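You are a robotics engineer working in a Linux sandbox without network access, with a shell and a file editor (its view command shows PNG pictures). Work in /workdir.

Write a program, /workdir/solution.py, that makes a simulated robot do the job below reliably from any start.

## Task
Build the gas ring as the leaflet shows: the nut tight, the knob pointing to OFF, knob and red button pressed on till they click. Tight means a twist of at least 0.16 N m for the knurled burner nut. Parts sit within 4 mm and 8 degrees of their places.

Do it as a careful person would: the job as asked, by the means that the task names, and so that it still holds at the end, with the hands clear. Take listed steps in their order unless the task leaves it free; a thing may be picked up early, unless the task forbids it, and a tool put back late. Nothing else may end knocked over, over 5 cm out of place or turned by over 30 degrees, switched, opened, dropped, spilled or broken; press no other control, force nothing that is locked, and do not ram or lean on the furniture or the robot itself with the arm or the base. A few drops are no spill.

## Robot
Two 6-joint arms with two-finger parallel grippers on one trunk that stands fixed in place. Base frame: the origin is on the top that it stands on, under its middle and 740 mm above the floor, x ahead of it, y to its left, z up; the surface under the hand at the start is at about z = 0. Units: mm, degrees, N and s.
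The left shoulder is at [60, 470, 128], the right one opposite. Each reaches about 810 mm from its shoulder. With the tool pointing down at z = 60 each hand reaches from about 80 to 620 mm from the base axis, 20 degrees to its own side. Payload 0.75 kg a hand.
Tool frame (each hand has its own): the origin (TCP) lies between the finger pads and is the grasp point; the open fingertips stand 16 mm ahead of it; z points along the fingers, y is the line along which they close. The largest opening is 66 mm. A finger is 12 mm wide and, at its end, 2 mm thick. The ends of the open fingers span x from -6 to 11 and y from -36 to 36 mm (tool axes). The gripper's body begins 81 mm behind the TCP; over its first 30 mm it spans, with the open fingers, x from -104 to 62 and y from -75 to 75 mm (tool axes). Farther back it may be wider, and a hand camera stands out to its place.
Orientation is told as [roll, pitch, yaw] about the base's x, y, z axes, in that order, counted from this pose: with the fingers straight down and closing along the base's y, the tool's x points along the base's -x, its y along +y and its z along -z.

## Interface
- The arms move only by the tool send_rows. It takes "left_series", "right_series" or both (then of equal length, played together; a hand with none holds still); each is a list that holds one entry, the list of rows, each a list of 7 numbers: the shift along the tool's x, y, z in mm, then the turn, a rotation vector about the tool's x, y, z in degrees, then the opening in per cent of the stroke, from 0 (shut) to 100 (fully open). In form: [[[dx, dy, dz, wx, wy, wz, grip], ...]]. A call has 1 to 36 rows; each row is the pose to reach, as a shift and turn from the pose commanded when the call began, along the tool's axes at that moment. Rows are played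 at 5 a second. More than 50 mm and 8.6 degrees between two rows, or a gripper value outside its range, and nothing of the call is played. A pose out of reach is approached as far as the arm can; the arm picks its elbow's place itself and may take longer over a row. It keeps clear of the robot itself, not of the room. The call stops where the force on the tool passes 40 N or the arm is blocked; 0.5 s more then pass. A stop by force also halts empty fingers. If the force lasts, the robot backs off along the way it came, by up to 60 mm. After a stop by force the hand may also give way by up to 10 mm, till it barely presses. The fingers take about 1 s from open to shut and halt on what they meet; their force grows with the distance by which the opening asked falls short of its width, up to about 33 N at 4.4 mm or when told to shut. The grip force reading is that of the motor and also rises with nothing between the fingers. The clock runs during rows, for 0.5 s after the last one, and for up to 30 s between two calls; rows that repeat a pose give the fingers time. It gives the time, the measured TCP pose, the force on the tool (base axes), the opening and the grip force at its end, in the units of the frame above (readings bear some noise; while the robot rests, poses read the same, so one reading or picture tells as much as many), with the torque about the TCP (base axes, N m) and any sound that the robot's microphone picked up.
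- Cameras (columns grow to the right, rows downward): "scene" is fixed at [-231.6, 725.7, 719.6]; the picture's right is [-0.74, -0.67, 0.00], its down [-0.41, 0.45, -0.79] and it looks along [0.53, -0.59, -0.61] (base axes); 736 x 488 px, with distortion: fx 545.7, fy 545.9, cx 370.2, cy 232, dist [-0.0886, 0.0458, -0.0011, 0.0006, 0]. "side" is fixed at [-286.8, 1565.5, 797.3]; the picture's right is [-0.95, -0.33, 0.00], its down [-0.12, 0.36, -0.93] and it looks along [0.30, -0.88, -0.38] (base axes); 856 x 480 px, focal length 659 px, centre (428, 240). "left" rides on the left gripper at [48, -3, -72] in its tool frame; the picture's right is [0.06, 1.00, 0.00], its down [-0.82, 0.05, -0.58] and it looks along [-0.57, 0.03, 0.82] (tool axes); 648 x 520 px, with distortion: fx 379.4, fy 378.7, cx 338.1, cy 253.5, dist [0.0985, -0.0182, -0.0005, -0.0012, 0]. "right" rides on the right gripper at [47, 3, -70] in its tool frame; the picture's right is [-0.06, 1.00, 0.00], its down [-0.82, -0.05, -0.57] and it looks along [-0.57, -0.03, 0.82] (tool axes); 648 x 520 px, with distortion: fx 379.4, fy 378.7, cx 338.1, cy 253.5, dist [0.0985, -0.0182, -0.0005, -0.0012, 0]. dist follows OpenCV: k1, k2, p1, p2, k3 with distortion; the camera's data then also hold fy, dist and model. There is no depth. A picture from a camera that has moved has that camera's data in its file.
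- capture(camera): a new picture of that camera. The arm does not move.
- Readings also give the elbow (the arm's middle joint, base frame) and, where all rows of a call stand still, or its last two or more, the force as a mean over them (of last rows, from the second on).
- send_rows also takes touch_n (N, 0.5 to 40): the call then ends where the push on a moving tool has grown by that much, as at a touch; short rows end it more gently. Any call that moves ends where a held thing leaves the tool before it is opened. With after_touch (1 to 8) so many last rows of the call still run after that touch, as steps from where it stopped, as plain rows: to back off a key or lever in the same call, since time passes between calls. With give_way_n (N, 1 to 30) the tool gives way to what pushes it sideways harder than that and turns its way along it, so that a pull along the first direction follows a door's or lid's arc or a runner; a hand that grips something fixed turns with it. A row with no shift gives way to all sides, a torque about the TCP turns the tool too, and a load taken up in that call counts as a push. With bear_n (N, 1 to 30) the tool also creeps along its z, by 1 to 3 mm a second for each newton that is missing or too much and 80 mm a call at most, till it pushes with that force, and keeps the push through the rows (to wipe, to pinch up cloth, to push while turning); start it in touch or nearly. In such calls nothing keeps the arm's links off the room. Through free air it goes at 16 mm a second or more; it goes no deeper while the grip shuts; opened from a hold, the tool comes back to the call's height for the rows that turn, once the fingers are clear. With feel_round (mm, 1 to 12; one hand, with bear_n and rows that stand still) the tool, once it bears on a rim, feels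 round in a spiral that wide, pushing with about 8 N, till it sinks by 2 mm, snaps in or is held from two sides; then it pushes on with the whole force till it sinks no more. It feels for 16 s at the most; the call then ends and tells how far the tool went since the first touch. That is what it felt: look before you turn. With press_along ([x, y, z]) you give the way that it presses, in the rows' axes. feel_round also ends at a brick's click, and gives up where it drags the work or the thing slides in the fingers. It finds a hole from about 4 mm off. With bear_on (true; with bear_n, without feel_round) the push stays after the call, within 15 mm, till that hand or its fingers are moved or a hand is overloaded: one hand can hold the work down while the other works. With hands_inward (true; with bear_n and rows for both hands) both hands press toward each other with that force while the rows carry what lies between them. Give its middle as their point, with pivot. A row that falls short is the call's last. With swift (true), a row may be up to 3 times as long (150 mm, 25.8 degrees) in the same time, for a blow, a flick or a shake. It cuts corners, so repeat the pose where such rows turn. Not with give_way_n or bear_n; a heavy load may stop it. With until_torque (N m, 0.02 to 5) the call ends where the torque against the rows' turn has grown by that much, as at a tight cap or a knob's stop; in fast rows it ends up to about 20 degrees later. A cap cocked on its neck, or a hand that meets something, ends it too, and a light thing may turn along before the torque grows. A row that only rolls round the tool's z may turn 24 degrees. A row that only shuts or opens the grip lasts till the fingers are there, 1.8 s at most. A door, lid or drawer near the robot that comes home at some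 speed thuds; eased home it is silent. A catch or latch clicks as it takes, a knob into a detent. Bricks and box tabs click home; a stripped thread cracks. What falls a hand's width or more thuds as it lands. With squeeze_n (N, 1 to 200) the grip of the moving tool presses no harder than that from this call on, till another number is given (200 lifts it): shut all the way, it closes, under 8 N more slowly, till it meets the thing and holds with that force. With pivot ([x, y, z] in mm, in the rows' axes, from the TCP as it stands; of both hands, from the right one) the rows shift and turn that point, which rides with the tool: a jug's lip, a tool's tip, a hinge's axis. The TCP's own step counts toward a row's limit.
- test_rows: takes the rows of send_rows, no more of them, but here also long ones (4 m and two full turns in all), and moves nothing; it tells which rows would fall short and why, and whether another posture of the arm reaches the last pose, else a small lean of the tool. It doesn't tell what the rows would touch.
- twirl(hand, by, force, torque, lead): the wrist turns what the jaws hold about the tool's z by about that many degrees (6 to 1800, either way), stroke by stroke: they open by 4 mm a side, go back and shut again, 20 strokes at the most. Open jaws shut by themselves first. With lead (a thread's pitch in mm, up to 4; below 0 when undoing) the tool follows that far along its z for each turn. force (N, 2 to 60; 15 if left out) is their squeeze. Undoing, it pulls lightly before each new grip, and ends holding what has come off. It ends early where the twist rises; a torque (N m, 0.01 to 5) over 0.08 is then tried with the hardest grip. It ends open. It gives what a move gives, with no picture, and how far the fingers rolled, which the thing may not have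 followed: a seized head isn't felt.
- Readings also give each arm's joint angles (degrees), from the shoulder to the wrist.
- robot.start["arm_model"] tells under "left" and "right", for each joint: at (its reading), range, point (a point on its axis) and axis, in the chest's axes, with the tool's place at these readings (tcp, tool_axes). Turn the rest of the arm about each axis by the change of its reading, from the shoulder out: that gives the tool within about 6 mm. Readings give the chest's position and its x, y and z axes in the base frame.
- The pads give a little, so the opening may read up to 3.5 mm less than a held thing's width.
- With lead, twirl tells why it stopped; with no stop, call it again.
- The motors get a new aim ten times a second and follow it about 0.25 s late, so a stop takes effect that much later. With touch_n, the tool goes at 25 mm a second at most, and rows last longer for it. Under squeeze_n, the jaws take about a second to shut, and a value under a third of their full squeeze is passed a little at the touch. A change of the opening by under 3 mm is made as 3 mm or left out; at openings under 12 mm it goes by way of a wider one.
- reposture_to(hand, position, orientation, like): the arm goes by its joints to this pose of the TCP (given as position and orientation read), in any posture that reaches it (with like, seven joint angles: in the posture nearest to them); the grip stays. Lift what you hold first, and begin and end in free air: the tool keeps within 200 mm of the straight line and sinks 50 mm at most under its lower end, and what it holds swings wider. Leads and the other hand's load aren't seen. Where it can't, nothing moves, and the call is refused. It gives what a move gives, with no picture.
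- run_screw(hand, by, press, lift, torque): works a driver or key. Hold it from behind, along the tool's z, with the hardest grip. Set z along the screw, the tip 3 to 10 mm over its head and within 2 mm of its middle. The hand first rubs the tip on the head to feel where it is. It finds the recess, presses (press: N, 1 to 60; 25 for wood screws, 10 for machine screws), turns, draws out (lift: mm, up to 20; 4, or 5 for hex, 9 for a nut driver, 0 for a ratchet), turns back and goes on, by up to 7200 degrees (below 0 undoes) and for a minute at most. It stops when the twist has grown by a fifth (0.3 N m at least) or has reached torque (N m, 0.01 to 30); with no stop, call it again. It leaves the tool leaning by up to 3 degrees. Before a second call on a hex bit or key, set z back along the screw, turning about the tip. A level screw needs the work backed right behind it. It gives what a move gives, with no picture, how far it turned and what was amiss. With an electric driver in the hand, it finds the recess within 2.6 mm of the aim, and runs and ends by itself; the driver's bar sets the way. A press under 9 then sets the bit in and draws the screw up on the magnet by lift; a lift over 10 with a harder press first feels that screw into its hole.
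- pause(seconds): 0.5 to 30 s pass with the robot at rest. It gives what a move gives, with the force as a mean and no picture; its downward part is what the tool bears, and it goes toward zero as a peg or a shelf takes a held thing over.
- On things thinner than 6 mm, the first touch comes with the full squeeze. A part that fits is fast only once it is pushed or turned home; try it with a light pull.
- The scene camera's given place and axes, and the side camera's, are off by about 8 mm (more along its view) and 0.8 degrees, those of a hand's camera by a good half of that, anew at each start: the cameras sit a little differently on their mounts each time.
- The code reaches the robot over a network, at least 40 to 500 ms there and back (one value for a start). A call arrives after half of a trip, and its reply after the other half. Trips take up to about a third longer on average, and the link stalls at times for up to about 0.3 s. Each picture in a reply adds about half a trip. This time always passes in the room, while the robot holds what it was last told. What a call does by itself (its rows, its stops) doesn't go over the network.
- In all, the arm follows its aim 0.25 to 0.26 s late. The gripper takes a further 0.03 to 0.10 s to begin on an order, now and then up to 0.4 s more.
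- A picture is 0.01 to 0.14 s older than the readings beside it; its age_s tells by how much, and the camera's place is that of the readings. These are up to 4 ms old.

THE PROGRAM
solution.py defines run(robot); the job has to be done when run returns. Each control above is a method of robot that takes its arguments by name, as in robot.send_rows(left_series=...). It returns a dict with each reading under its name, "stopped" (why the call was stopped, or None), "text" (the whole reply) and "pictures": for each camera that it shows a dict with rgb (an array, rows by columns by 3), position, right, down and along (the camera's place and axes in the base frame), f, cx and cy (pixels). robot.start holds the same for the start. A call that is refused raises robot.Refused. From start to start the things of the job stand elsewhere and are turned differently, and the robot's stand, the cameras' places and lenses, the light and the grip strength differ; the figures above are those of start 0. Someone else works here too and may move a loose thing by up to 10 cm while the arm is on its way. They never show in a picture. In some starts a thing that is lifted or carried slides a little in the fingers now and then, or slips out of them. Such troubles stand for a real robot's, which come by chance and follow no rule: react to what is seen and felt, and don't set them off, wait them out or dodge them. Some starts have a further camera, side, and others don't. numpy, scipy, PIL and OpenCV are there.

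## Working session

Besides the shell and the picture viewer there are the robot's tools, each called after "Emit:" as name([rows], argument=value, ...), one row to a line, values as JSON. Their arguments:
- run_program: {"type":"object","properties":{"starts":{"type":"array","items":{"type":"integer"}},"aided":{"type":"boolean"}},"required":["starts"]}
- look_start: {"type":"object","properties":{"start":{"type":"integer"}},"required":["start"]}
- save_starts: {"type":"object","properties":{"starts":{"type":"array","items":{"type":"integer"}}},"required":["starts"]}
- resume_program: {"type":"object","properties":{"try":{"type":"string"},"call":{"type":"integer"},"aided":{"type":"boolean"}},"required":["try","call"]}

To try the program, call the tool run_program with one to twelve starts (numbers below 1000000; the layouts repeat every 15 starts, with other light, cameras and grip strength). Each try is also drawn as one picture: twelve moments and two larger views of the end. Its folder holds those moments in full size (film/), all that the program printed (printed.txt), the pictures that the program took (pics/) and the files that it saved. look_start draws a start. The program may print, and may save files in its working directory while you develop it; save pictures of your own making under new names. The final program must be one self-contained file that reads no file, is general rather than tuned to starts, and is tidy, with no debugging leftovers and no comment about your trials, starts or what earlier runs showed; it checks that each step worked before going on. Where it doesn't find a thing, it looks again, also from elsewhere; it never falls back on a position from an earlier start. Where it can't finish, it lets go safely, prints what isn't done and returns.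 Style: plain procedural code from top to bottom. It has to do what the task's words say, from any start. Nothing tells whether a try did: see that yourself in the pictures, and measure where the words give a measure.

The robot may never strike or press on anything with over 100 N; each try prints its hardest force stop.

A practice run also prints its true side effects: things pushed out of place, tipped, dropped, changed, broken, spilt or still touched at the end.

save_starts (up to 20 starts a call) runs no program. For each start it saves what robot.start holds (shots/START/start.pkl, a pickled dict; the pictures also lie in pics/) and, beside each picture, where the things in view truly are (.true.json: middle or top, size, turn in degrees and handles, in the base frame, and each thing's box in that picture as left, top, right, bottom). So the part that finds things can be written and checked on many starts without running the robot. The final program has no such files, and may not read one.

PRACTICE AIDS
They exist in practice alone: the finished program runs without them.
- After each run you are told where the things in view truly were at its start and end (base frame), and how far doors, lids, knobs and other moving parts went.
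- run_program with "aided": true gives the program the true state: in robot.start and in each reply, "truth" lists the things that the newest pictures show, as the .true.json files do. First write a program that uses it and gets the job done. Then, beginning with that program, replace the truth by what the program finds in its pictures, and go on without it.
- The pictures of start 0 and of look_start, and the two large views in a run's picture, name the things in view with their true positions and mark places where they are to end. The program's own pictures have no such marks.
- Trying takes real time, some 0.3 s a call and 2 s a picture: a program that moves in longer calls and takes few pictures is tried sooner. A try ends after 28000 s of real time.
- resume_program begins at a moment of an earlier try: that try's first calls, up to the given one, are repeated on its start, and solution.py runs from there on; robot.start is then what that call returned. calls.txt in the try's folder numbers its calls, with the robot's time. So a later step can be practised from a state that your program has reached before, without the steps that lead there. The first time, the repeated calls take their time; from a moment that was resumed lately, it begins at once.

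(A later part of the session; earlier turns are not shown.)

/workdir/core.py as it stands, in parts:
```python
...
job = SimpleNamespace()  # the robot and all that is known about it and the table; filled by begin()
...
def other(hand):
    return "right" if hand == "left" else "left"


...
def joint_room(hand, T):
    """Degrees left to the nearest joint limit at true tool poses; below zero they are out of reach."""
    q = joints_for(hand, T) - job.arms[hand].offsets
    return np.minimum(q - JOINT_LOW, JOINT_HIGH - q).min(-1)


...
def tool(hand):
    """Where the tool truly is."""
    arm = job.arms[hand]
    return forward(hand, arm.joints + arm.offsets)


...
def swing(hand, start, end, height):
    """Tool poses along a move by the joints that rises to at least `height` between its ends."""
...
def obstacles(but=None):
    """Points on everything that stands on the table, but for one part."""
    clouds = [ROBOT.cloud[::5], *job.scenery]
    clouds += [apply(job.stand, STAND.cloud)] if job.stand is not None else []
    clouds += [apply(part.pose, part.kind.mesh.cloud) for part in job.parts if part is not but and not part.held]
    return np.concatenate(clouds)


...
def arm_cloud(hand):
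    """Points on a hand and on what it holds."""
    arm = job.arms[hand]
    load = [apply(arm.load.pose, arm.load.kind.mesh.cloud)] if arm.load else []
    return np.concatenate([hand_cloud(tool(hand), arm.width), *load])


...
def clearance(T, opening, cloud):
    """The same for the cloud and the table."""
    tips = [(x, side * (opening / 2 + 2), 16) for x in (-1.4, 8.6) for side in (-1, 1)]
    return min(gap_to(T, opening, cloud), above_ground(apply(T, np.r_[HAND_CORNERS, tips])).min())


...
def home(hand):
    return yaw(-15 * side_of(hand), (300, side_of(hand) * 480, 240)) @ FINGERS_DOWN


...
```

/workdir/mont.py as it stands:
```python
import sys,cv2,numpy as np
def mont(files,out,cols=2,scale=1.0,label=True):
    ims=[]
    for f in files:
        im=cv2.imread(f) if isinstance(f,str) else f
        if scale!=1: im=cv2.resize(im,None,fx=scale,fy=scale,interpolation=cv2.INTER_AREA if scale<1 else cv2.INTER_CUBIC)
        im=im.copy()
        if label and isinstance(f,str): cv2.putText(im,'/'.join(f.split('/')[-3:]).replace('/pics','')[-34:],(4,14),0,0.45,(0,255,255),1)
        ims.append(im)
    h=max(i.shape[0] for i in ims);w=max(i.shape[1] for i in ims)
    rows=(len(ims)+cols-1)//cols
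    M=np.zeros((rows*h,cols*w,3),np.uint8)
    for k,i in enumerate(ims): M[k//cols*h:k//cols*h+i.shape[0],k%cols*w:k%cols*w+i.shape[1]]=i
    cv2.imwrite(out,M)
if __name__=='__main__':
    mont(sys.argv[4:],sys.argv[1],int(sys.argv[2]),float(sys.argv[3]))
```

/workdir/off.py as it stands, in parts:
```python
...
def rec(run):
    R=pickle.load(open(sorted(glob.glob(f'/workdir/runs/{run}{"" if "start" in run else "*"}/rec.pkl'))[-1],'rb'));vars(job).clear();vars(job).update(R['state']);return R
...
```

Emit:
run_program(starts=[30,32,33,34,38,39,40,41,27], aided=true)

```text
start 30: the program ran to its end; ended at 1498 s after 825 calls; force stops 0; side effects: none; picture: runs/030_start30/film.png
truly, at the start (base frame, mm): gas ring stand middle [305.0, 4.0, 48.0], turned -91.0 degrees; steel drip ring middle [342.0, 285.0, 21.0], turned -90.0 degrees; burner cross middle [267.0, -185.0, 18.0], turned 178.0 degrees; burner head middle [184.0, -319.0, 25.0], turned 142.0 degrees; burner head middle [207.0, -422.0, 17.0], turned -15.0 degrees; burner head middle [126.0, -330.0, 17.0], turned 145.0 degrees; burner head middle [454.0, -409.0, 17.0], turned -158.0 degrees; pan support middle [388.0, -160.0, 28.0], turned 0.0 degrees; pan support middle [388.0, -218.0, 29.0], turned 0.0 degrees; pan support middle [388.0, -276.0, 29.0], turned 0.0 degrees; pan support middle [388.0, -334.0, 29.0], turned 0.0 degrees; knurled burner nut middle [180.0, 240.0, 16.0], turned 83.0 degrees; gas knob middle [44.0, 308.0, 13.0], turned -43.0 degrees; igniter button middle [189.0, 282.0, 18.0], turned -90.0 degrees
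truly, at the end (base frame, mm): gas ring stand middle [305.0, 3.0, 48.0], turned -91.0 degrees; steel drip ring middle [332.0, 3.0, 70.0], turned -11.0 degrees; burner cross middle [333.0, 3.0, 54.0], turned -93.0 degrees; burner head middle [295.0, 5.0, 69.0], turned -30.0 degrees; burner head middle [335.0, 41.0, 69.0], turned -79.0 degrees; burner head middle [331.0, -34.0, 69.0], turned -8.0 degrees; burner head middle [371.0, 1.0, 69.0], turned 58.0 degrees; pan support middle [397.0, 65.0, 86.0], turned 44.0 degrees; pan support middle [268.0, -59.0, 86.0], turned -136.0 degrees; pan support middle [394.0, -62.0, 86.0], turned -46.0 degrees; pan support middle [271.0, 67.0, 86.0], turned 134.0 degrees; knurled burner nut middle [332.0, 3.0, 72.0], turned -165.0 degrees; gas knob middle [190.0, 5.0, 58.0], turned -92.0 degrees; igniter button middle [189.0, -48.0, 55.0], turned 21.0 degrees
Setback: the nut is not seen to sit in its place. | The gas ring is built.
cpu 154 calls 825 shots 197

start 32: the program ran to its end; ended at 1400 s after 823 calls; force stops 0; side effects: none; picture: runs/030_start32/film.png
truly, at the start (base frame, mm): gas ring stand middle [301.0, 20.0, 48.0], turned -90.0 degrees; steel drip ring middle [342.0, 285.0, 21.0], turned -90.0 degrees; burner cross middle [177.0, -168.0, 18.0], turned 68.0 degrees; burner head middle [191.0, -400.0, 17.0], turned -58.0 degrees; burner head middle [262.0, -275.0, 25.0], turned -90.0 degrees; burner head middle [147.0, -286.0, 17.0], turned -8.0 degrees; burner head middle [446.0, -403.0, 17.0], turned -122.0 degrees; pan support middle [388.0, -160.0, 28.0], turned 0.0 degrees; pan support middle [388.0, -218.0, 29.0], turned 0.0 degrees; pan support middle [388.0, -276.0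, 29.0], turned 0.0 degrees; pan support middle [388.0, -334.0, 29.0], turned 0.0 degrees; knurled burner nut middle [172.0, 189.0, 16.0], turned 87.0 degrees; gas knob middle [81.0, 304.0, 13.0], turned -20.0 degrees; igniter button middle [189.0, 282.0, 18.0], turned -90.0 degrees
truly, at the end (base frame, mm): gas ring stand middle [302.0, 20.0, 48.0], turned -90.0 degrees; steel drip ring middle [330.0, 22.0, 70.0], turned -10.0 degrees; burner cross middle [330.0, 21.0, 54.0], turned 0.0 degrees; burner head middle [329.0, 59.0, 69.0], turned -123.0 degrees; burner head middle [330.0, -16.0, 69.0], turned -3.0 degrees; burner head middle [292.0, 21.0, 69.0], turned 54.0 degrees; burner head middle [367.0, 21.0, 69.0], turned 137.0 degrees; pan support middle [392.0, 84.0, 86.0], turned 45.0 degrees; pan support middle [392.0, -43.0, 86.0], turned -45.0 degrees; pan support middle [266.0, 84.0, 86.0], turned 135.0 degrees; pan support middle [266.0, -43.0, 86.0], turned -135.0 degrees; knurled burner nut middle [329.0, 20.0, 72.0], turned 117.0 degrees; gas knob middle [187.0, 20.0, 58.0], turned -90.0 degrees; igniter button middle [187.0, -33.0, 55.0], turned -90.0 degrees
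The gas ring is built.
cpu 158 calls 823 shots 201

start 33: the program ran to its end; ended at 1639 s after 812 calls; force stops 0; side effects: none; picture: runs/030_start33/film.png
truly, at the start (base frame, mm): gas ring stand middle [301.0, 20.0, 48.0], turned -90.0 degrees; steel drip ring middle [309.0, 362.0, 21.0], turned -92.0 degrees; burner cross middle [243.0, -192.0, 18.0], turned 114.0 degrees; burner head middle [242.0, -300.0, 25.0], turned 0.0 degrees; burner head middle [196.0, -422.0, 17.0], turned 41.0 degrees; burner head middle [111.0, -298.0, 17.0], turned 42.0 degrees; burner head middle [295.0, -416.0, 17.0], turned 126.0 degrees; pan support middle [388.0, -160.0, 28.0], turned 0.0 degrees; pan support middle [388.0, -218.0, 29.0], turned 0.0 degrees; pan support middle [388.0, -276.0, 29.0], turned 0.0 degrees; pan support middle [388.0, -334.0, 29.0], turned 0.0 degrees; knurled burner nut middle [228.0, 198.0, 16.0], turned 85.0 degrees; gas knob middle [47.0, 295.0, 13.0], turned -145.0 degrees; igniter button middle [146.0, 171.0, 10.0], turned -58.0 degrees; green parts board middle [307.0, 20.0, 14.0], turned -90.0 degrees
truly, at the end (base frame, mm): gas ring stand middle [302.0, 20.0, 48.0], turned -90.0 degrees; steel drip ring middle [329.0, 21.0, 70.0], turned -21.0 degrees; burner cross middle [329.0, 20.0, 54.0], turned 93.0 degrees; burner head middle [332.0, -17.0, 69.0], turned 71.0 degrees; burner head middle [367.0, 23.0, 69.0], turned -96.0 degrees; burner head middle [291.0, 18.0, 69.0], turned -154.0 degrees; burner head middle [327.0, 58.0, 69.0], turned 101.0 degrees; pan support middle [393.0, -43.0, 86.0], turned -45.0 degrees; pan support middle [266.0, -43.0, 86.0], turned -135.0 degrees; pan support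 middle [392.0, 83.0, 86.0], turned 45.0 degrees; pan support middle [266.0, 84.0, 86.0], turned 135.0 degrees; knurled burner nut middle [329.0, 20.0, 72.0], turned -174.0 degrees; gas knob middle [187.0, 20.0, 58.0], turned -90.0 degrees; igniter button middle [187.0, -33.0, 55.0], turned 119.0 degrees
Setback: the head is not seen to sit in its place. | The gas ring is built.
cpu 156 calls 812 shots 197

start 34: the program ran to its end; ended at 1328 s after 848 calls; force stops 0; side effects: none; picture: runs/030_start34/film.png
truly, at the start (base frame, mm): gas ring stand middle [302.0, 20.0, 48.0], turned -90.0 degrees; steel drip ring middle [341.0, 375.0, 21.0], turned -90.0 degrees; burner cross middle [232.0, -175.0, 18.0], turned -90.0 degrees; burner head middle [115.0, -328.0, 17.0], turned 111.0 degrees; burner head middle [288.0, -424.0, 17.0], turned -97.0 degrees; burner head middle [164.0, -270.0, 25.0], turned -99.0 degrees; burner head middle [298.0, -290.0, 25.0], turned 13.0 degrees; pan support middle [388.0, -160.0, 28.0], turned 0.0 degrees; pan support middle [388.0, -218.0, 29.0], turned 0.0 degrees; pan support middle [388.0, -276.0, 29.0], turned 0.0 degrees; pan support middle [388.0, -334.0, 29.0], turned 0.0 degrees; knurled burner nut middle [163.0, 280.0, 16.0], turned -84.0 degrees; gas knob middle [11.0, 305.0, 13.0], turned -125.0 degrees; igniter button middle [165.0, 170.0, 18.0], turned -35.0 degrees; green parts board middle [307.0, 20.0, 14.0], turned -90.0 degrees; gas ring leaflet middle [573.0, 20.0, 133.0], turned -90.0 degrees
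truly, at the end (base frame, mm): gas ring stand middle [302.0, 19.0, 48.0], turned -90.0 degrees; steel drip ring middle [330.0, 18.0, 70.0], turned -9.0 degrees; burner cross middle [330.0, 20.0, 54.0], turned -90.0 degrees; burner head middle [330.0, -18.0, 69.0], turned 138.0 degrees; burner head middle [367.0, 21.0, 69.0], turned 102.0 degrees; burner head middle [292.0, 20.0, 69.0], turned 103.0 degrees; burner head middle [330.0, 58.0, 69.0], turned 0.0 degrees; pan support middle [392.0, 83.0, 86.0], turned 45.0 degrees; pan support middle [392.0, -44.0, 86.0], turned -45.0 degrees; pan support middle [266.0, 82.0, 86.0], turned 135.0 degrees; pan support middle [266.0, -44.0, 86.0], turned -135.0 degrees; knurled burner nut middle [329.0, 19.0, 72.0], turned -105.0 degrees; gas knob middle [187.0, 19.0, 58.0], turned -90.0 degrees; igniter button middle [187.0, -34.0, 55.0], turned -111.0 degrees
Setback: the cross is not where it was. | The gas ring is built.
cpu 155 calls 848 shots 203

start 38: the program ran to its end; ended at 1305 s after 860 calls; force stops 4, the hardest at 55 N; side effects: none; picture: runs/030_start38/film.png
truly, at the start (base frame, mm): gas ring stand middle [302.0, 20.0, 48.0], turned -90.0 degrees; steel drip ring middle [342.0, 285.0, 21.0], turned -90.0 degrees; burner cross middle [161.0, -197.0, 18.0], turned 48.0 degrees; burner head middle [126.0, -313.0, 17.0], turned -40.0 degrees; burner head middle [291.0, -379.0, 25.0], turned 51.0 degrees; burner head middle [203.0, -360.0, 25.0], turned 160.0 degrees; burner head middle [285.0, -212.0, 25.0], turned -151.0 degrees; pan support middle [388.0, -160.0, 28.0], turned 0.0 degrees; pan support middle [388.0, -218.0, 29.0], turned 0.0 degrees; pan support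 middle [388.0, -276.0, 29.0], turned 0.0 degrees; pan support middle [388.0, -334.0, 29.0], turned 0.0 degrees; knurled burner nut middle [148.0, 237.0, 13.0], turned 95.0 degrees; gas knob middle [147.0, 295.0, 18.0], turned -126.0 degrees; igniter button middle [197.0, 266.0, 18.0], turned -120.0 degrees; green parts board middle [307.0, 20.0, 14.0], turned -90.0 degrees; gas ring leaflet middle [574.0, 51.0, 133.0], turned -89.0 degrees
truly, at the end (base frame, mm): gas ring stand middle [263.0, 90.0, 48.0], turned -51.0 degrees; steel drip ring middle [282.0, 107.0, 70.0], turned 72.0 degrees; burner cross middle [284.0, 107.0, 54.0], turned 41.0 degrees; burner head middle [255.0, 81.0, 69.0], turned 59.0 degrees; burner head middle [312.0, 132.0, 69.0], turned -32.0 degrees; burner head middle [309.0, 79.0, 69.0], turned 56.0 degrees; burner head middle [259.0, 135.0, 69.0], turned -140.0 degrees; pan support middle [373.0, 96.0, 86.0], turned -6.0 degrees; pan support middle [295.0, 196.0, 86.0], turned 84.0 degrees; pan support middle [274.0, 18.0, 86.0], turned -96.0 degrees; pan support middle [195.0, 117.0, 86.0], turned 174.0 degrees; knurled burner nut middle [284.0, 107.0, 72.0], turned -42.0 degrees; gas knob middle [289.0, 265.0, 28.0], turned 166.0 degrees; igniter button middle [197.0, 266.0, 18.0], turned -120.0 degrees
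Setback: the nut is not seen to sit in its place. | Stopped: 33 is not a number from 1 to 30. | Not done: knob, button.
cpu 174 calls 859 shots 199

start 39: the program ran to its end; ended at 1429 s after 853 calls; force stops 0; side effects: none; picture: runs/030_start39/film.png
truly, at the start (base frame, mm): gas ring stand middle [302.0, 20.0, 48.0], turned -90.0 degrees; steel drip ring middle [342.0, 285.0, 21.0], turned -90.0 degrees; burner cross middle [232.0, -175.0, 18.0], turned -90.0 degrees; burner head middle [93.0, -345.0, 17.0], turned 146.0 degrees; burner head middle [147.0, -245.0, 17.0], turned -23.0 degrees; burner head middle [244.0, -259.0, 25.0], turned 172.0 degrees; burner head middle [458.0, -399.0, 17.0], turned -160.0 degrees; pan support middle [388.0, -160.0, 28.0], turned 0.0 degrees; pan support middle [388.0, -218.0, 29.0], turned 0.0 degrees; pan support middle [388.0, -276.0, 29.0], turned 0.0 degrees; pan support middle [388.0, -334.0, 29.0], turned 0.0 degrees; knurled burner nut middle [184.0, 179.0, 16.0], turned -166.0 degrees; gas knob middle [185.0, 389.0, 21.0], turned 96.0 degrees; igniter button middle [189.0, 282.0, 18.0], turned -90.0 degrees; green parts board middle [307.0, 20.0, 14.0], turned -90.0 degrees; gas ring leaflet middle [580.0, 20.0, 133.0], turned -90.0 degrees
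truly, at the end (base frame, mm): gas ring stand middle [302.0, 20.0, 48.0], turned -90.0 degrees; steel drip ring middle [330.0, 20.0, 70.0], turned -35.0 degrees; burner cross middle [329.0, 20.0, 54.0], turned 178.0 degrees; burner head middle [328.0, -18.0, 69.0], turned -2.0 degrees; burner head middle [292.0, 21.0, 69.0], turned 157.0 degrees; burner head middle [331.0, 58.0, 69.0], turned 114.0 degrees; burner head middle [367.0, 19.0, 69.0], turned 29.0 degrees; pan support middle [266.0, 83.0, 86.0], turned 135.0 degrees; pan support middle [393.0, -43.0, 86.0], turned -45.0 degrees; pan support middle [392.0, 84.0, 86.0], turned 45.0 degrees; pan support middle [266.0, -43.0, 86.0], turned -135.0 degrees; knurled burner nut middle [329.0, 20.0, 72.0], turned 11.0 degrees; gas knob middle [187.0, 20.0, 58.0], turned -91.0 degrees; igniter button middle [187.0, -34.0, 55.0], turned 22.0 degrees
The gas ring is built.
cpu 150 calls 853 shots 195

start 40: the program ran to its end; ended at 4 s after 4 calls; force stops 0; side effects: none; picture: runs/030_start40/film.png
truly, at the start (base frame, mm): gas ring stand middle [290.0, 46.0, 48.0], turned -95.0 degrees; steel drip ring middle [342.0, 285.0, 21.0], turned -90.0 degrees; burner cross middle [149.0, -166.0, 17.0], turned 14.0 degrees; burner head middle [228.0, -369.0, 25.0], turned -1.0 degrees; burner head middle [303.0, -418.0, 17.0], turned -18.0 degrees; burner head middle [177.0, -372.0, 25.0], turned 14.0 degrees; burner head middle [456.0, -422.0, 17.0], turned -2.0 degrees; pan support middle [388.0, -160.0, 28.0], turned 0.0 degrees; pan support middle [388.0, -218.0, 29.0], turned 0.0 degrees; pan support middle [388.0, -276.0, 29.0], turned 0.0 degrees; pan support middle [388.0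, -334.0, 29.0], turned 0.0 degrees; knurled burner nut middle [189.0, 210.0, 16.0], turned -90.0 degrees; gas knob middle [190.0, 450.0, 13.0], turned 163.0 degrees; igniter button middle [216.0, 263.0, 18.0], turned -96.0 degrees; green parts board middle [307.0, 20.0, 14.0], turned -90.0 degrees; gas ring leaflet middle [580.0, 105.0, 133.0], turned -90.0 degrees
truly, at the end (base frame, mm): gas ring stand middle [290.0, 46.0, 48.0], turned -95.0 degrees; steel drip ring middle [342.0, 285.0, 21.0], turned -90.0 degrees; burner cross middle [149.0, -166.0, 17.0], turned 14.0 degrees; burner head middle [228.0, -369.0, 25.0], turned -1.0 degrees; burner head middle [303.0, -418.0, 17.0], turned -18.0 degrees; burner head middle [177.0, -372.0, 25.0], turned 14.0 degrees; burner head middle [456.0, -422.0, 17.0], turned -2.0 degrees; pan support middle [388.0, -160.0, 28.0], turned 0.0 degrees; pan support middle [388.0, -218.0, 29.0], turned 0.0 degrees; pan support middle [388.0, -276.0, 29.0], turned 0.0 degrees; pan support middle [388.0, -334.0, 29.0], turned 0.0 degrees; knurled burner nut middle [189.0, 210.0, 16.0], turned -90.0 degrees; gas knob middle [190.0, 450.0, 13.0], turned 163.0 degrees; igniter button middle [216.0, 263.0, 18.0], turned -96.0 degrees; green parts board middle [307.0, 20.0, 14.0], turned -90.0 degrees; gas ring leaflet middle [580.0, 105.0, 133.0], turned -90.0 degrees
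Stopped: the stand was not found. | Not done: the hands could not be taken back. | Not done: drip ring, cross, nut, head, head, head, head, support, support, support, support, knob, button.
cpu 21 calls 4 shots 2

start 41: the program ran to its end; ended at 1354 s after 871 calls; force stops 0; side effects: none; picture: runs/030_start41/film.png
truly, at the start (base frame, mm): gas ring stand middle [302.0, 20.0, 48.0], turned -90.0 degrees; steel drip ring middle [342.0, 285.0, 21.0], turned -90.0 degrees; burner cross middle [272.0, -194.0, 18.0], turned 90.0 degrees; burner head middle [243.0, -368.0, 25.0], turned -71.0 degrees; burner head middle [176.0, -155.0, 25.0], turned -30.0 degrees; burner head middle [110.0, -307.0, 17.0], turned -100.0 degrees; burner head middle [372.0, -419.0, 17.0], turned -158.0 degrees; pan support middle [388.0, -160.0, 28.0], turned 0.0 degrees; pan support middle [388.0, -218.0, 29.0], turned 0.0 degrees; pan support middle [388.0, -276.0, 29.0], turned 0.0 degrees; pan support middle [388.0, -334.0, 29.0], turned 0.0 degrees; knurled burner nut middle [172.0, 201.0, 16.0], turned 162.0 degrees; gas knob middle [91.0, 302.0, 13.0], turned 141.0 degrees; igniter button middle [185.0, 151.0, 18.0], turned -172.0 degrees
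truly, at the end (base frame, mm): gas ring stand middle [302.0, 20.0, 48.0], turned -90.0 degrees; steel drip ring middle [329.0, 18.0, 70.0], turned -113.0 degrees; burner cross middle [330.0, 20.0, 54.0], turned 2.0 degrees; burner head middle [330.0, -19.0, 69.0], turned -148.0 degrees; burner head middle [368.0, 20.0, 69.0], turned 137.0 degrees; burner head middle [328.0, 57.0, 69.0], turned 163.0 degrees; burner head middle [292.0, 18.0, 69.0], turned 61.0 degrees; pan support middle [267.0, -44.0, 86.0], turned -135.0 degrees; pan support middle [266.0, 83.0, 86.0], turned 135.0 degrees; pan support middle [393.0, 83.0, 86.0], turned 45.0 degrees; pan support middle [393.0, -43.0, 86.0], turned -45.0 degrees; knurled burner nut middle [329.0, 20.0, 72.0], turned -167.0 degrees; gas knob middle [187.0, 20.0, 58.0], turned -90.0 degrees; igniter button middle [187.0, -34.0, 55.0], turned -118.0 degrees
Setback: the head is not where it was. | The gas ring is built.
cpu 171 calls 871 shots 207

start 27: the program ran to its end; ended at 3986 s after 18132 calls; force stops 0; side effects: ring prop2 is still touched; picture: runs/030_start27/film.png
truly, at the start (base frame, mm): gas ring stand middle [294.0, 55.0, 48.0], turned -91.0 degrees; steel drip ring middle [343.0, 377.0, 21.0], turned 1.0 degrees; burner cross middle [259.0, -188.0, 18.0], turned 81.0 degrees; burner head middle [198.0, -399.0, 17.0], turned 54.0 degrees; burner head middle [410.0, -373.0, 25.0], turned -104.0 degrees; burner head middle [108.0, -285.0, 17.0], turned 34.0 degrees; burner head middle [355.0, -413.0, 17.0], turned -75.0 degrees; pan support middle [388.0, -160.0, 28.0], turned 0.0 degrees; pan support middle [388.0, -218.0, 29.0], turned 0.0 degrees; pan support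 middle [388.0, -276.0, 29.0], turned 0.0 degrees; pan support middle [388.0, -334.0, 29.0], turned 0.0 degrees; knurled burner nut middle [239.0, 226.0, 16.0], turned -172.0 degrees; gas knob middle [196.0, 379.0, 21.0], turned -33.0 degrees; igniter button middle [166.0, 291.0, 18.0], turned -104.0 degrees; green parts board middle [307.0, 20.0, 14.0], turned -90.0 degrees; gas ring leaflet middle [580.0, 20.0, 133.0], turned -90.0 degrees
truly, at the end (base frame, mm): gas ring stand middle [294.0, 55.0, 48.0], turned -91.0 degrees; steel drip ring middle [320.0, 56.0, 70.0], turned 86.0 degrees; burner cross middle [321.0, 55.0, 54.0], turned -2.0 degrees; burner head middle [320.0, 17.0, 69.0], turned -31.0 degrees; burner head middle [284.0, 57.0, 69.0], turned 153.0 degrees; burner head middle [323.0, 93.0, 69.0], turned -75.0 degrees; burner head middle [360.0, 53.0, 69.0], turned 175.0 degrees; pan support middle [385.0, 117.0, 86.0], turned 44.0 degrees; pan support middle [388.0, -218.0, 28.0], turned 0.0 degrees; pan support middle [262.0, 105.0, 140.0], turned 131.0 degrees; pan support middle [388.0, -334.0, 28.0], turned 0.0 degrees; knurled burner nut middle [321.0, 55.0, 72.0], turned 135.0 degrees; gas knob middle [196.0, 379.0, 21.0], turned -33.0 degrees; igniter button middle [166.0, 291.0, 18.0], turned -104.0 degrees; green parts board middle [307.0, 20.0, 14.0], turned -90.0 degrees; gas ring leaflet middle [580.0, 20.0, 133.0], turned -90.0 degrees
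Setback: the support is not seen to sit in its place. | Setback: the left hand cannot get to the support. | Setback: the left hand cannot get to the support. | Setback: the fingers have not closed on the support. | Setback: the support does not go in. | Stopped: there is no room to put the support down. | Setback: there is no room to put the support down. | Setback: there is no room to put the support down. | Setback: there is no room to put the support down. | Not done: the hands could not be taken back. | Not done: support, support, support, knob, button.
cpu 1324 calls 16948 shots 180
```

```bash
cd /workdir; sed -n '/checkpoint 11/,$p' runs/030_start38/log.txt | cut -c1-300; echo ======; cut -c1-400 runs/030_start40/log.txt | head -20; cat runs/030_start40/calls.txt | cut -c1-300
```

```text
checkpoint 11 call 784
[785] renewed right [ 0.03 -0.79 -0.5 -0.13 0.3 0.05] 1185.70
[795]#189 inspect knob [145.2 292.9 3.7] 21.68 0.79 0.65
[795]#190 inspect knob [145.2 292.9 3.7] 21.68 0.79 0.65
      truth 146 295 18 yaw -126.0 tilt 22 | mine [148.4 295.2  16. ] -40.4 21.7
[796] plan 20 left 2.19 14.72
[799]#191 before grip [-1.1 0.5 2.4 -0.3 0.4 0.8] 0.84 0.58
[802]#192 before grip [-0.43 0.01 0.65 0.02 0.05 -0.48] 0.86 0.75
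[805] grip 11.00 [-0.61 0.49 0.45 0.05 -0.04 0.17]
[815] sight [193, 194] [ 0.7 0. -1.1 0.2 -0.6 0.1] [ 0.32 -0.04 0.63] [ 0.9 2.9 0.1 -0.1 0.1 0.2] [0.88 0.97 0.29 0.41] [187 74 84 316] miss [-0.5 -1.1 19.5 1.3 1.9 -0.5]
      truth 471 20 75 yaw 90.0 tilt 2 | mine [471.7  20.6  77.9] 179.6 2.4
[818] sight [195, 196] [ 0.26 -0.03 -0.45 0.38 -0.59 -0.14] [0.54 0.38 0.9 ] [ 0.8 2. -0.6 -0. 0.1 0.5] [0.93 0.93 0.27 0.4 ] [190 73 83 331] miss [ 0.3 1. 21.7 0. 0.5 0.2]
      truth 471 22 76 yaw 91.0 tilt 1 | mine [472.1  22.1  79.4] -179.4 0.6
[825] over [-0.8 1.2 11.2 0.2 0.1 -0. ] F [-0.4 -0.5 1.7] w 10.80
[826] mouth [-1. 1.3 0.7 0.5 0.3 -0. ] F [-0.2 -0.5 1.3] w 10.80
[828] sight [197, 198] [-0.09 -0.03 0.33 0.46 -0.06 -0.33] [ 0.1 -0.6 1.3] [-0.39 0.9 0.31 -0.02 0. 0.97] [0.93 0.96 0.17 0.38] [191 68 90 296] miss [ 0.2 2.4 -0.5 0.5 0.4 -0.3]
      truth 470 22 55 yaw 91.0 tilt 1 | mine [470.8  22.3  58.1] -179.4 0.6
[829] pressed 18 0 [ 3.6 -2.4 18.2]
[830] pressed 26 0 [ 4.2 1.8 24.1]
Stopped: 33 is not a number from 1 to 30.
[836] renewed left [-0.27 -0.48 -0.02 0.22 -0.31 -0.22] 1265.10
   [839 send_rows] stopped in row 2 (left hand): the force on the tool passed its limit at 55 N (the readings are from after the stop)
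[840] renewed left [-0.27 -0.48 -0.02 0.22 -0.31 -0.22] 1271.20
   [843 send_rows] stopped in row 3 (left hand): the force on the tool passed its limit at 47 N (the readings are from after the stop)
[844] renewed left [-0.27 -0.48 -0.02 0.22 -0.31 -0.22] 1277.50
   [846 send_rows] stopped in row 18 (left hand): the force on the tool passed its limit at 42 N (the readings are from after the stop)
[847] renewed left [-0.27 -0.48 -0.02 0.22 -0.31 -0.22] 1283.00
   [851 send_rows] stopped in row 12 (left hand): the force on the tool passed its limit at 48 N (the readings are from after the stop)
[856] renewed left [-0.41 -0.28 -0.32 -0.22 0.04 -0.31] 1299.60
Not done: knob, button.
======
Stopped: the stand was not found.
Not done: the hands could not be taken back.
Not done: drip ring, cross, nut, head, head, head, head, support, support, support, support, knob, button.
1 0.1 s capture
2 0.3 s capture
3 0.5 s test_rows
4 3.5 s send_rows
```

View /workdir/runs/030_start38/film.png

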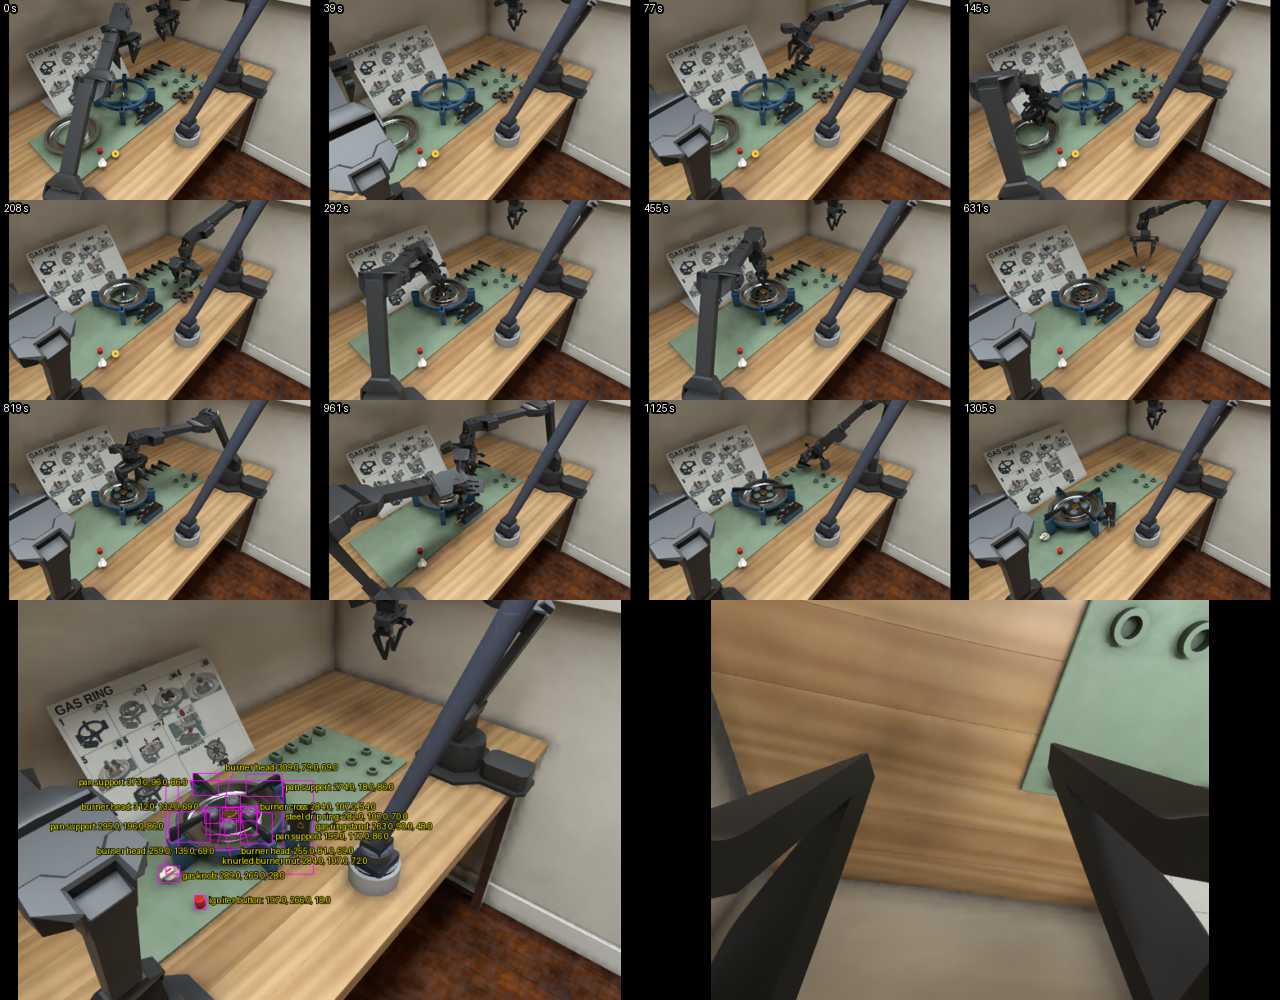

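```bash
cd /workdir && export OMP_NUM_THREADS=1 && python - <<'E'
from off import *
R=rec('030_start40')
for h,a in job.arms.items():
    print(h,a.joints,a.posture,a.read[:3,3],joint_room(h,tool(h)),a.adrift)
    print(clearance(tool(h),66,obstacles()),clearance(tool(h),66,arm_cloud(other(h))))
    P=swing(h,tool(h),home(h),240);print(len(P),joint_room(h,P).min())
print(R['log'][-1][3]['text'])
E
sed -n '/checkpoint 7/,$p' runs/030_start27/log.txt | grep -v renewed | cut -c1-260 | head -90
```

```text
left [-63.4   46.12  12.32   0.   121.78 -63.39] [63.4, 46.0, 0.0, 12.7, 0.0, 121.6, 63.3] [289.6  11.6 250. ] -13.683463980700871 False
40.0 40.0
22 -11.161624064876172
right [ -3.17 -22.43 110.46   0.63  91.96 -18.25] [-3.1, -22.3, 0.0, 110.3, 0.6, 92.0, -18.2] [ 300.6 -481.1  238.8] 29.037022741792327 False
40.0 40.0
2 28.781392246302417
clock: 3.5
left_position: [289.6, 11.6, 250.0]
left_orientation: [0.2, 0.1, 0.0]
left_wrist_force: [-1.1, 2.1, 0.5]
left_mean force: [-0.75, 1.79, 0.09]
left_torque: [-0.12, -0.03, -0.03]
left_grip_width: 66.0
left_grasp_force: 0.1
left_joint angles: [63.4, 46.0, 0.0, 12.7, 0.0, 121.6, 63.3]
left_elbow: [175.0, 239.8, 293.9]
right_position: [300.6, -481.1, 238.8]
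right_orientation: [0.6, -0.2, 15.1]
right_wrist_force: [5.2, 0.7, 2.6]
right_mean force: [4.75, -0.05, 2.15]
right_torque: [-0.06, -0.02, -0.04]
right_grip_width: 66.0
right_grasp_force: 0.0
right_joint angles: [-3.1, -22.3, 0.0, 110.3, 0.6, 92.0, -18.2]
right_elbow: [0.9, -466.9, 428.2]
right joints allow a turn about the tool's z of: [190.0, -150.0]
chest position: [-0.1, 0.1, 127.9]
chest axes: [[1.0, 0.0, 0.0], [0.0, 1.0, 0.0], [0.0, 0.0, 1.0]]
checkpoint 7 call 526
[536]#123 inspect support [ 418.5 -157.7 9.1] 3.75 0.86 0.65
[536]#124 inspect support [ 418.5 -157.7 9.1] 3.75 0.86 0.65
      truth 388 -160 28 yaw 0.0 tilt 4 | mine [ 386.5 -160.7   29.2] 0.2 3.7
[536] plan 20 right 10.85 48.27
[540]#125 before grip [ 0.4 0.51 -0.26 -0.04 0.09 -0.09] 0.97 0.85
[543]#126 before grip [ 0.47 -0.08 -0.2 -0.06 -0.47 -0.09] 0.95 0.87
[546] grip 8.30 [ 0.79 -0.34 0.72 -0.08 0.17 0.24]
[555] sight [127, 128] [ 0.45 0.03 -0.38 -0.43 0.79 -0.13] [ 0.6 0.54 -0.22] [-0.37 0.3 -0.92 0.1 0.01 0.51] [0.9 0.7 0.62 0.68] [241 152 13 183] miss [-3. -1.2 44.6 -0.7 0. -1.1]
      truth 383 116 133 yaw 43.0 tilt 1 | mine [382.  115.3 132.5] 43.0 0.6
[558] sight [129, 130] [-0.07 -0.02 0.16 -0.28 -0.16 -0.12] [ 0.35 0.62 -0.12] [-0.69 0.29 -0.55 0.11 -0. 0.04] [0.94 0.71 0.43 0.68] [402 143 21 171] miss [-0. -0.7 32. -0.4 0.3 -0.1]
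      truth 386 117 120 yaw 44.0 tilt 1 | mine [384.8 115.7 120.3] 44.0 0.4
[564] over [-0.5 0.3 24. 0.2 0.1 0.2] F [-2.8 -7.2 -1.5] w 8.30
[565] mouth [ 0.3 -0.2 13.8 0.3 -0.2 0.2] F [1.9 3.7 2.2] w 8.30
[566] down [-0.2 0.3 1.2 0.5 -0.3 -0. ] F [2.5 3.1 1.7] w 8.30
[568] sight [131, 132] [-0.21 -0.03 0.68 -0.19 -0.63 -0.05] [ 0.8 -0.12 -0.32] [ 0.38 0.02 -0.21 0.1 0.01 -0.19] [0.92 0.6 0.7 0.63] [241 88 23 163] miss [-0.64 0.16 0.22 0.12 0.22 0.19]
      truth 385 117 89 yaw 44.0 tilt 1 | mine [384.6 116.4  88.6] 44.1 0.3
[574] sight [133, 134] [-1.9 0. 1.6 -0.9 3.4 -0.6] [ 0.62 0.17 -0.01] [-0.28 -0.19 0.63 0.13 0.05 -0.13] [0.88 0.71 0.75 0.7 ] [344 177 146 166] miss [ 0.8 0.6 -1.1 1.7 -3. 0.1]
      truth 385 117 86 yaw 44.0 tilt 4 | mine [384.5 116.3  86.1] 43.9 3.4
checkpoint 8 call 574
[583]#135 inspect support [ 418.8 -276.9 9.1] 3.97 0.81 0.65
[583]#136 inspect support [ 418.8 -276.9 9.1] 3.97 0.81 0.65
      truth 388 -276 28 yaw 0.0 tilt 4 | mine [ 386.2 -278.1   29.1] -0.1 4.0
[583] plan inf right 22.67 43.41
[588]#137 before grip [ 0.29 0.5 0.06 -0.03 -0.05 0.05] 0.96 0.82
[591]#138 before grip [ 0.58 0.06 -0.54 0.03 -0.21 0.05] 0.92 0.88
[594] grip 8.30 [-0.42 0.81 -0.61 0.15 0.25 0.12]
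[605] sight [139, 140] [ 0.52 0. 0.18 -0.17 -0.01 0.26] [ 0.67 0.67 -0.31] [ 0.73 -0.55 0.33 0.08 -0.2 0.23] [0.94 0.57 0.81 0.74] [209 218 140 278] miss [-5.3 -1.7 45.7 -0.3 0.5 1. ]
      truth 255 118 135 yaw 135.0 tilt 1 | mine [253.4 117.6 134.6] 135.1 0.3
[610] sight [141, 142] [-0.03 -0.08 -0.03 0.2 0.13 0.66] [ 0.6 1.3 -0.2] [-0.2 0.41 -0.04 0.16 -0.21 0.08] [0.85 0.74 0.75 0.71] [209 209 156 268] miss [-0.3 -0.9 32.9 -0.3 0.6 -0.2]
      truth 259 119 121 yaw 134.0 tilt 1 | mine [258.  118.4 121.3] 133.9 0.4
[617] over [ 0.2 0.9 26.1 0.3 -0.3 0.2] F [-4.1 -8.4 -3.8] w 8.30
[618] mouth [-0.6 2.2 19.7 0.3 -0. -0.4] F [-1.8 -4. -3.5] w 8.30
   [619 send_rows] the right tool went since the first touch: [8.1, -3.9, -35.7] | stopped in row 2 (right hand): it sank and bears again, or is held from two sides
[619] felt [ 3.7 -2.4 -14.5 2.9 1.3 3.5] F [-3.7 -7. 1.1] w 8.30
[621] sight [143, 144] [-1.3 0. -1.1 -0.2 31.8 -0.2] [ 0.41 0.56 -0.44] [-0.45 -0.52 -0.2 0.01 -0.14 -0.45] [0.84 0.74 0.76 0.67] [326 202 146 206] miss [-3.7 3.7 16. 25.7 23.5 4.8]
      truth 262 120 82 yaw 139.0 tilt 34 | mine [260.7 119.8  81.6] 139.5 34.7
[624] sight [145, 146] [ 0.26 -0.01 0.04 0.71 -0.73 -0.06] [ 0.97 0.99 -0.36] [-0.01 -0.08 -0.65 0.14 -0.21 0.15] [0.92 0.71 0.77 0.74] [212 216 111 276] miss [-2.5 5.2 82.2 25.2 22.5 4.8]
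      truth 263 122 149 yaw 140.0 tilt 34 | mine [262.1 121.2 148.1] 139.7 33.8
[629] sight [147, 148] [-0.09 -0.01 -0.17 0.55 -0.24 0.06] [ 0.55 0.62 -0.18] [-1.1 0.6 -0. 0.2 -0.6 0.3] [0.93 0.73 0.73 0.69] [213 194 121 226] miss [ -9.7 -28.9 15.8 -1.2 0.7 -0.8]
      truth 248 91 105 yaw 133.0 tilt 1 | mine [247.1  90.8 104.7] 133.3 1.0
[632] over [-10.9 -24.9 9.6 -0.8 0.3 -0.2] F [ 1.3 6.4 -2. ] w 8.30
[633] mouth [-10.2 -26. -14.6 -2.6 1.2 -0.2] F [-1.2 -2.4 -0.3] w 8.30
[635] sight [149, 150] [ 0.6 -0. -0.5 -0.3 6.5 0.2] [-0.1 1. -0.3] [-1.1 -0. 0.5 0.1 -0.5 0.4] [0.8 0.81 0.81 0.66] [215 135 100 215] miss [-12.2 -22.3 -9.3 2.8 5. -0.9]
      truth 247 96 76 yaw 134.0 tilt 6 | mine [245.8  96.3  76.7] 133.5 5.4
[641] sight [151, 152] [ 0.6 -1.9 0.4 -3.6 0.2 5.7] [0.26 0.79 0.11] [ 0.26 -0.31 0.81 0.02 -0.43 -0.45] [0.89 0.82 0.84 0.77] [142 175 287 243] miss [-11.2 -19.9 -9.9 5. 2.6 -6.4]
      truth 245 95 76 yaw 128.0 tilt 5 | mine [244.   95.4  76.4] 127.7 5.4
Setback: the support is not seen to sit in its place.
[813]#153 inspect support [218.4 123.6 57.5] 4.97 0.69 0.52
[813]#154 inspect support [218.4 123.6 57.5] 4.97 0.69 0.52
      truth 245 95 76 yaw 128.0 tilt 5 | mine [243.4  94.7  76.6] 128.1 5.0
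[813] plan 20 left 3.52 9.89
Setback: the left hand cannot get to the support.
[991]#155 inspect support [218.7 123.6 57. ] 5.53 0.75 0.54
[991]#156 inspect support [218.7 123.6 57. ] 5.53 0.75 0.54
      truth 245 95 76 yaw 128.0 tilt 5 | mine [243.7  94.5  75.8] 128.0 5.5
[991] plan 20 left 4.90 4.96
Setback: the left hand cannot get to the support.
[1181]#157 inspect support [218.5 123.4 56.8] 5.14 0.73 0.53
[1181]#158 inspect support [218.5 123.4 56.8] 5.14 0.73 0.53
      truth 245 95 76 yaw 128.0 tilt 5 | mine [243.6  94.4  75.9] 128.0 5.1
[1181] plan 20 left 6.14 20.04
[1187]#159 before grip [ 0.34 0.55 0.36 0.68 0.15 -0.52] 0.91 0.61
   [1188 send_rows] left hand out of reach, approached as far as the arm can: row 2 (row 2: the arm would meet the other arm; short by 5.0 mm and 0.0 degrees)
   [1189 send_rows] left hand out of reach, approached as far as the arm can: row 1 (row 1: the arm would meet the other arm; short by 9.0 mm and 1.0 degrees)
[1190]#160 before grip [ 0.12 -0.1 -0.21 0.1 0.17 0.09] 0.90 0.65
   [1191 send_rows] left hand out of reach, approached as far as the arm can: row 1 (row 1: the arm would meet the other arm; short by 9.0 mm and 1.0 degrees)
   [1192 send_rows] left hand out of reach, approached as far as the arm can: row 1 (row 1: the arm would meet the other arm; short by 8.0 mm and 1.0 degrees)
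[1192] grip 66.00 [-12.8 16.4 53.3 0. -0.4 0.5]
Setback: the fingers have not closed on the support.
[1366]#161 inspect support [218.2 123.2 57.1] 4.83 0.70 0.51
[1366]#162 inspect support [218.2 123.2 57.1] 4.83 0.70 0.51
      truth 245 95 76 yaw 128.0 tilt 5 | mine [243.4  94.4  76.2] 127.9 4.8
[1366] plan 20 left 7.46 20.19
[1370]#163 before grip [ 1. -0.3 0.3 1. -0.1 -0.2] 0.92 0.69
[1373]#164 before grip [-0.75 0.49 -0.79 -0.16 -0.14 -0.05] 0.93 0.76
[1377] grip 8.30 [-0.43 -0.44 0.72 -0.24 -0. -0.19]
[1382] sight [165] [-0.28 0.06 0.27 -0.03 0.51 -0.12] [0. 0. 0.] [-1.2 0.4 -1.6 0.1 -0.2 0. ] [0.95 0.78] [179 251] miss [ 0.6 -2. 52.8 -0.4 -0.1 -0.3]
      truth 259 119 141 yaw 134.0 tilt 0 | mine [257.1 118.  140.1] 133.8 0.4
[1386] sight [166] [ 0.5 0.1 -0.8 -0.6 9.2 0.9] [0. 0. 0.] [-0.6 -0.4 -1.3 0. -0.3 0.1] [0.94 0.84] [183 224] miss [ 3.6 -4.1 31.6 -6.4 -6.4 -1.3]
      truth 258 119 125 yaw 133.0 tilt 11 | mine [256.7 117.8 124. ] 132.9 9.2
[1391] over [-0.2 0.1 22.9 0.2 0.1 -0.4] F [-1.6 -4.9 -1.4] w 8.30
[1392] mouth [ 1.3 -1.3 21.2 -0.5 -0.3 -0.1] F [-5.8 3.2 17.1] w 8.30
   [1393 send_rows] the left tool went since the first touch: [-6.7, 4.1, -3.3]
[1393] felt [-5. 3.5 17.8 0.2 -0.6 2.9] F [0.3 3.7 6.4] w 8.30
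[1394] down [-2.1 0.8 13.6 -1.4 -1.6 4. ] F [-2.6 10.8 22.9] w 8.30
[1395] borne [-3.3 3. 12. -0.4 -1.1 4.2] F [1.2 4.2 9.3] w 8.30
[1396] sight [167] [-2.9 0.1 -3.4 -0. 19.5 0.5] [0. 0. 0.] [ 0.37 -0.28 -0.84 0. -0.22 0.03] [0.94 0.75] [219 189] miss [ 2.6 -2.2 15.9 -13.4 -15.7 4.5]
      truth 256 126 116 yaw 139.0 tilt 20 | mine [253.7 125.3 114.1] 138.6 20.8
[1398] sight [168] [-0.71 0.11 0.76 0.1 0.93 0.03] [0. 0. 0.] [-0.19 0.16 -0.79 -0.03 -0.33 -0.11] [0.88 0.83] [222 216] miss [ -0.6 -2.4 29.6 -13.7 -15.3 5.8]
```

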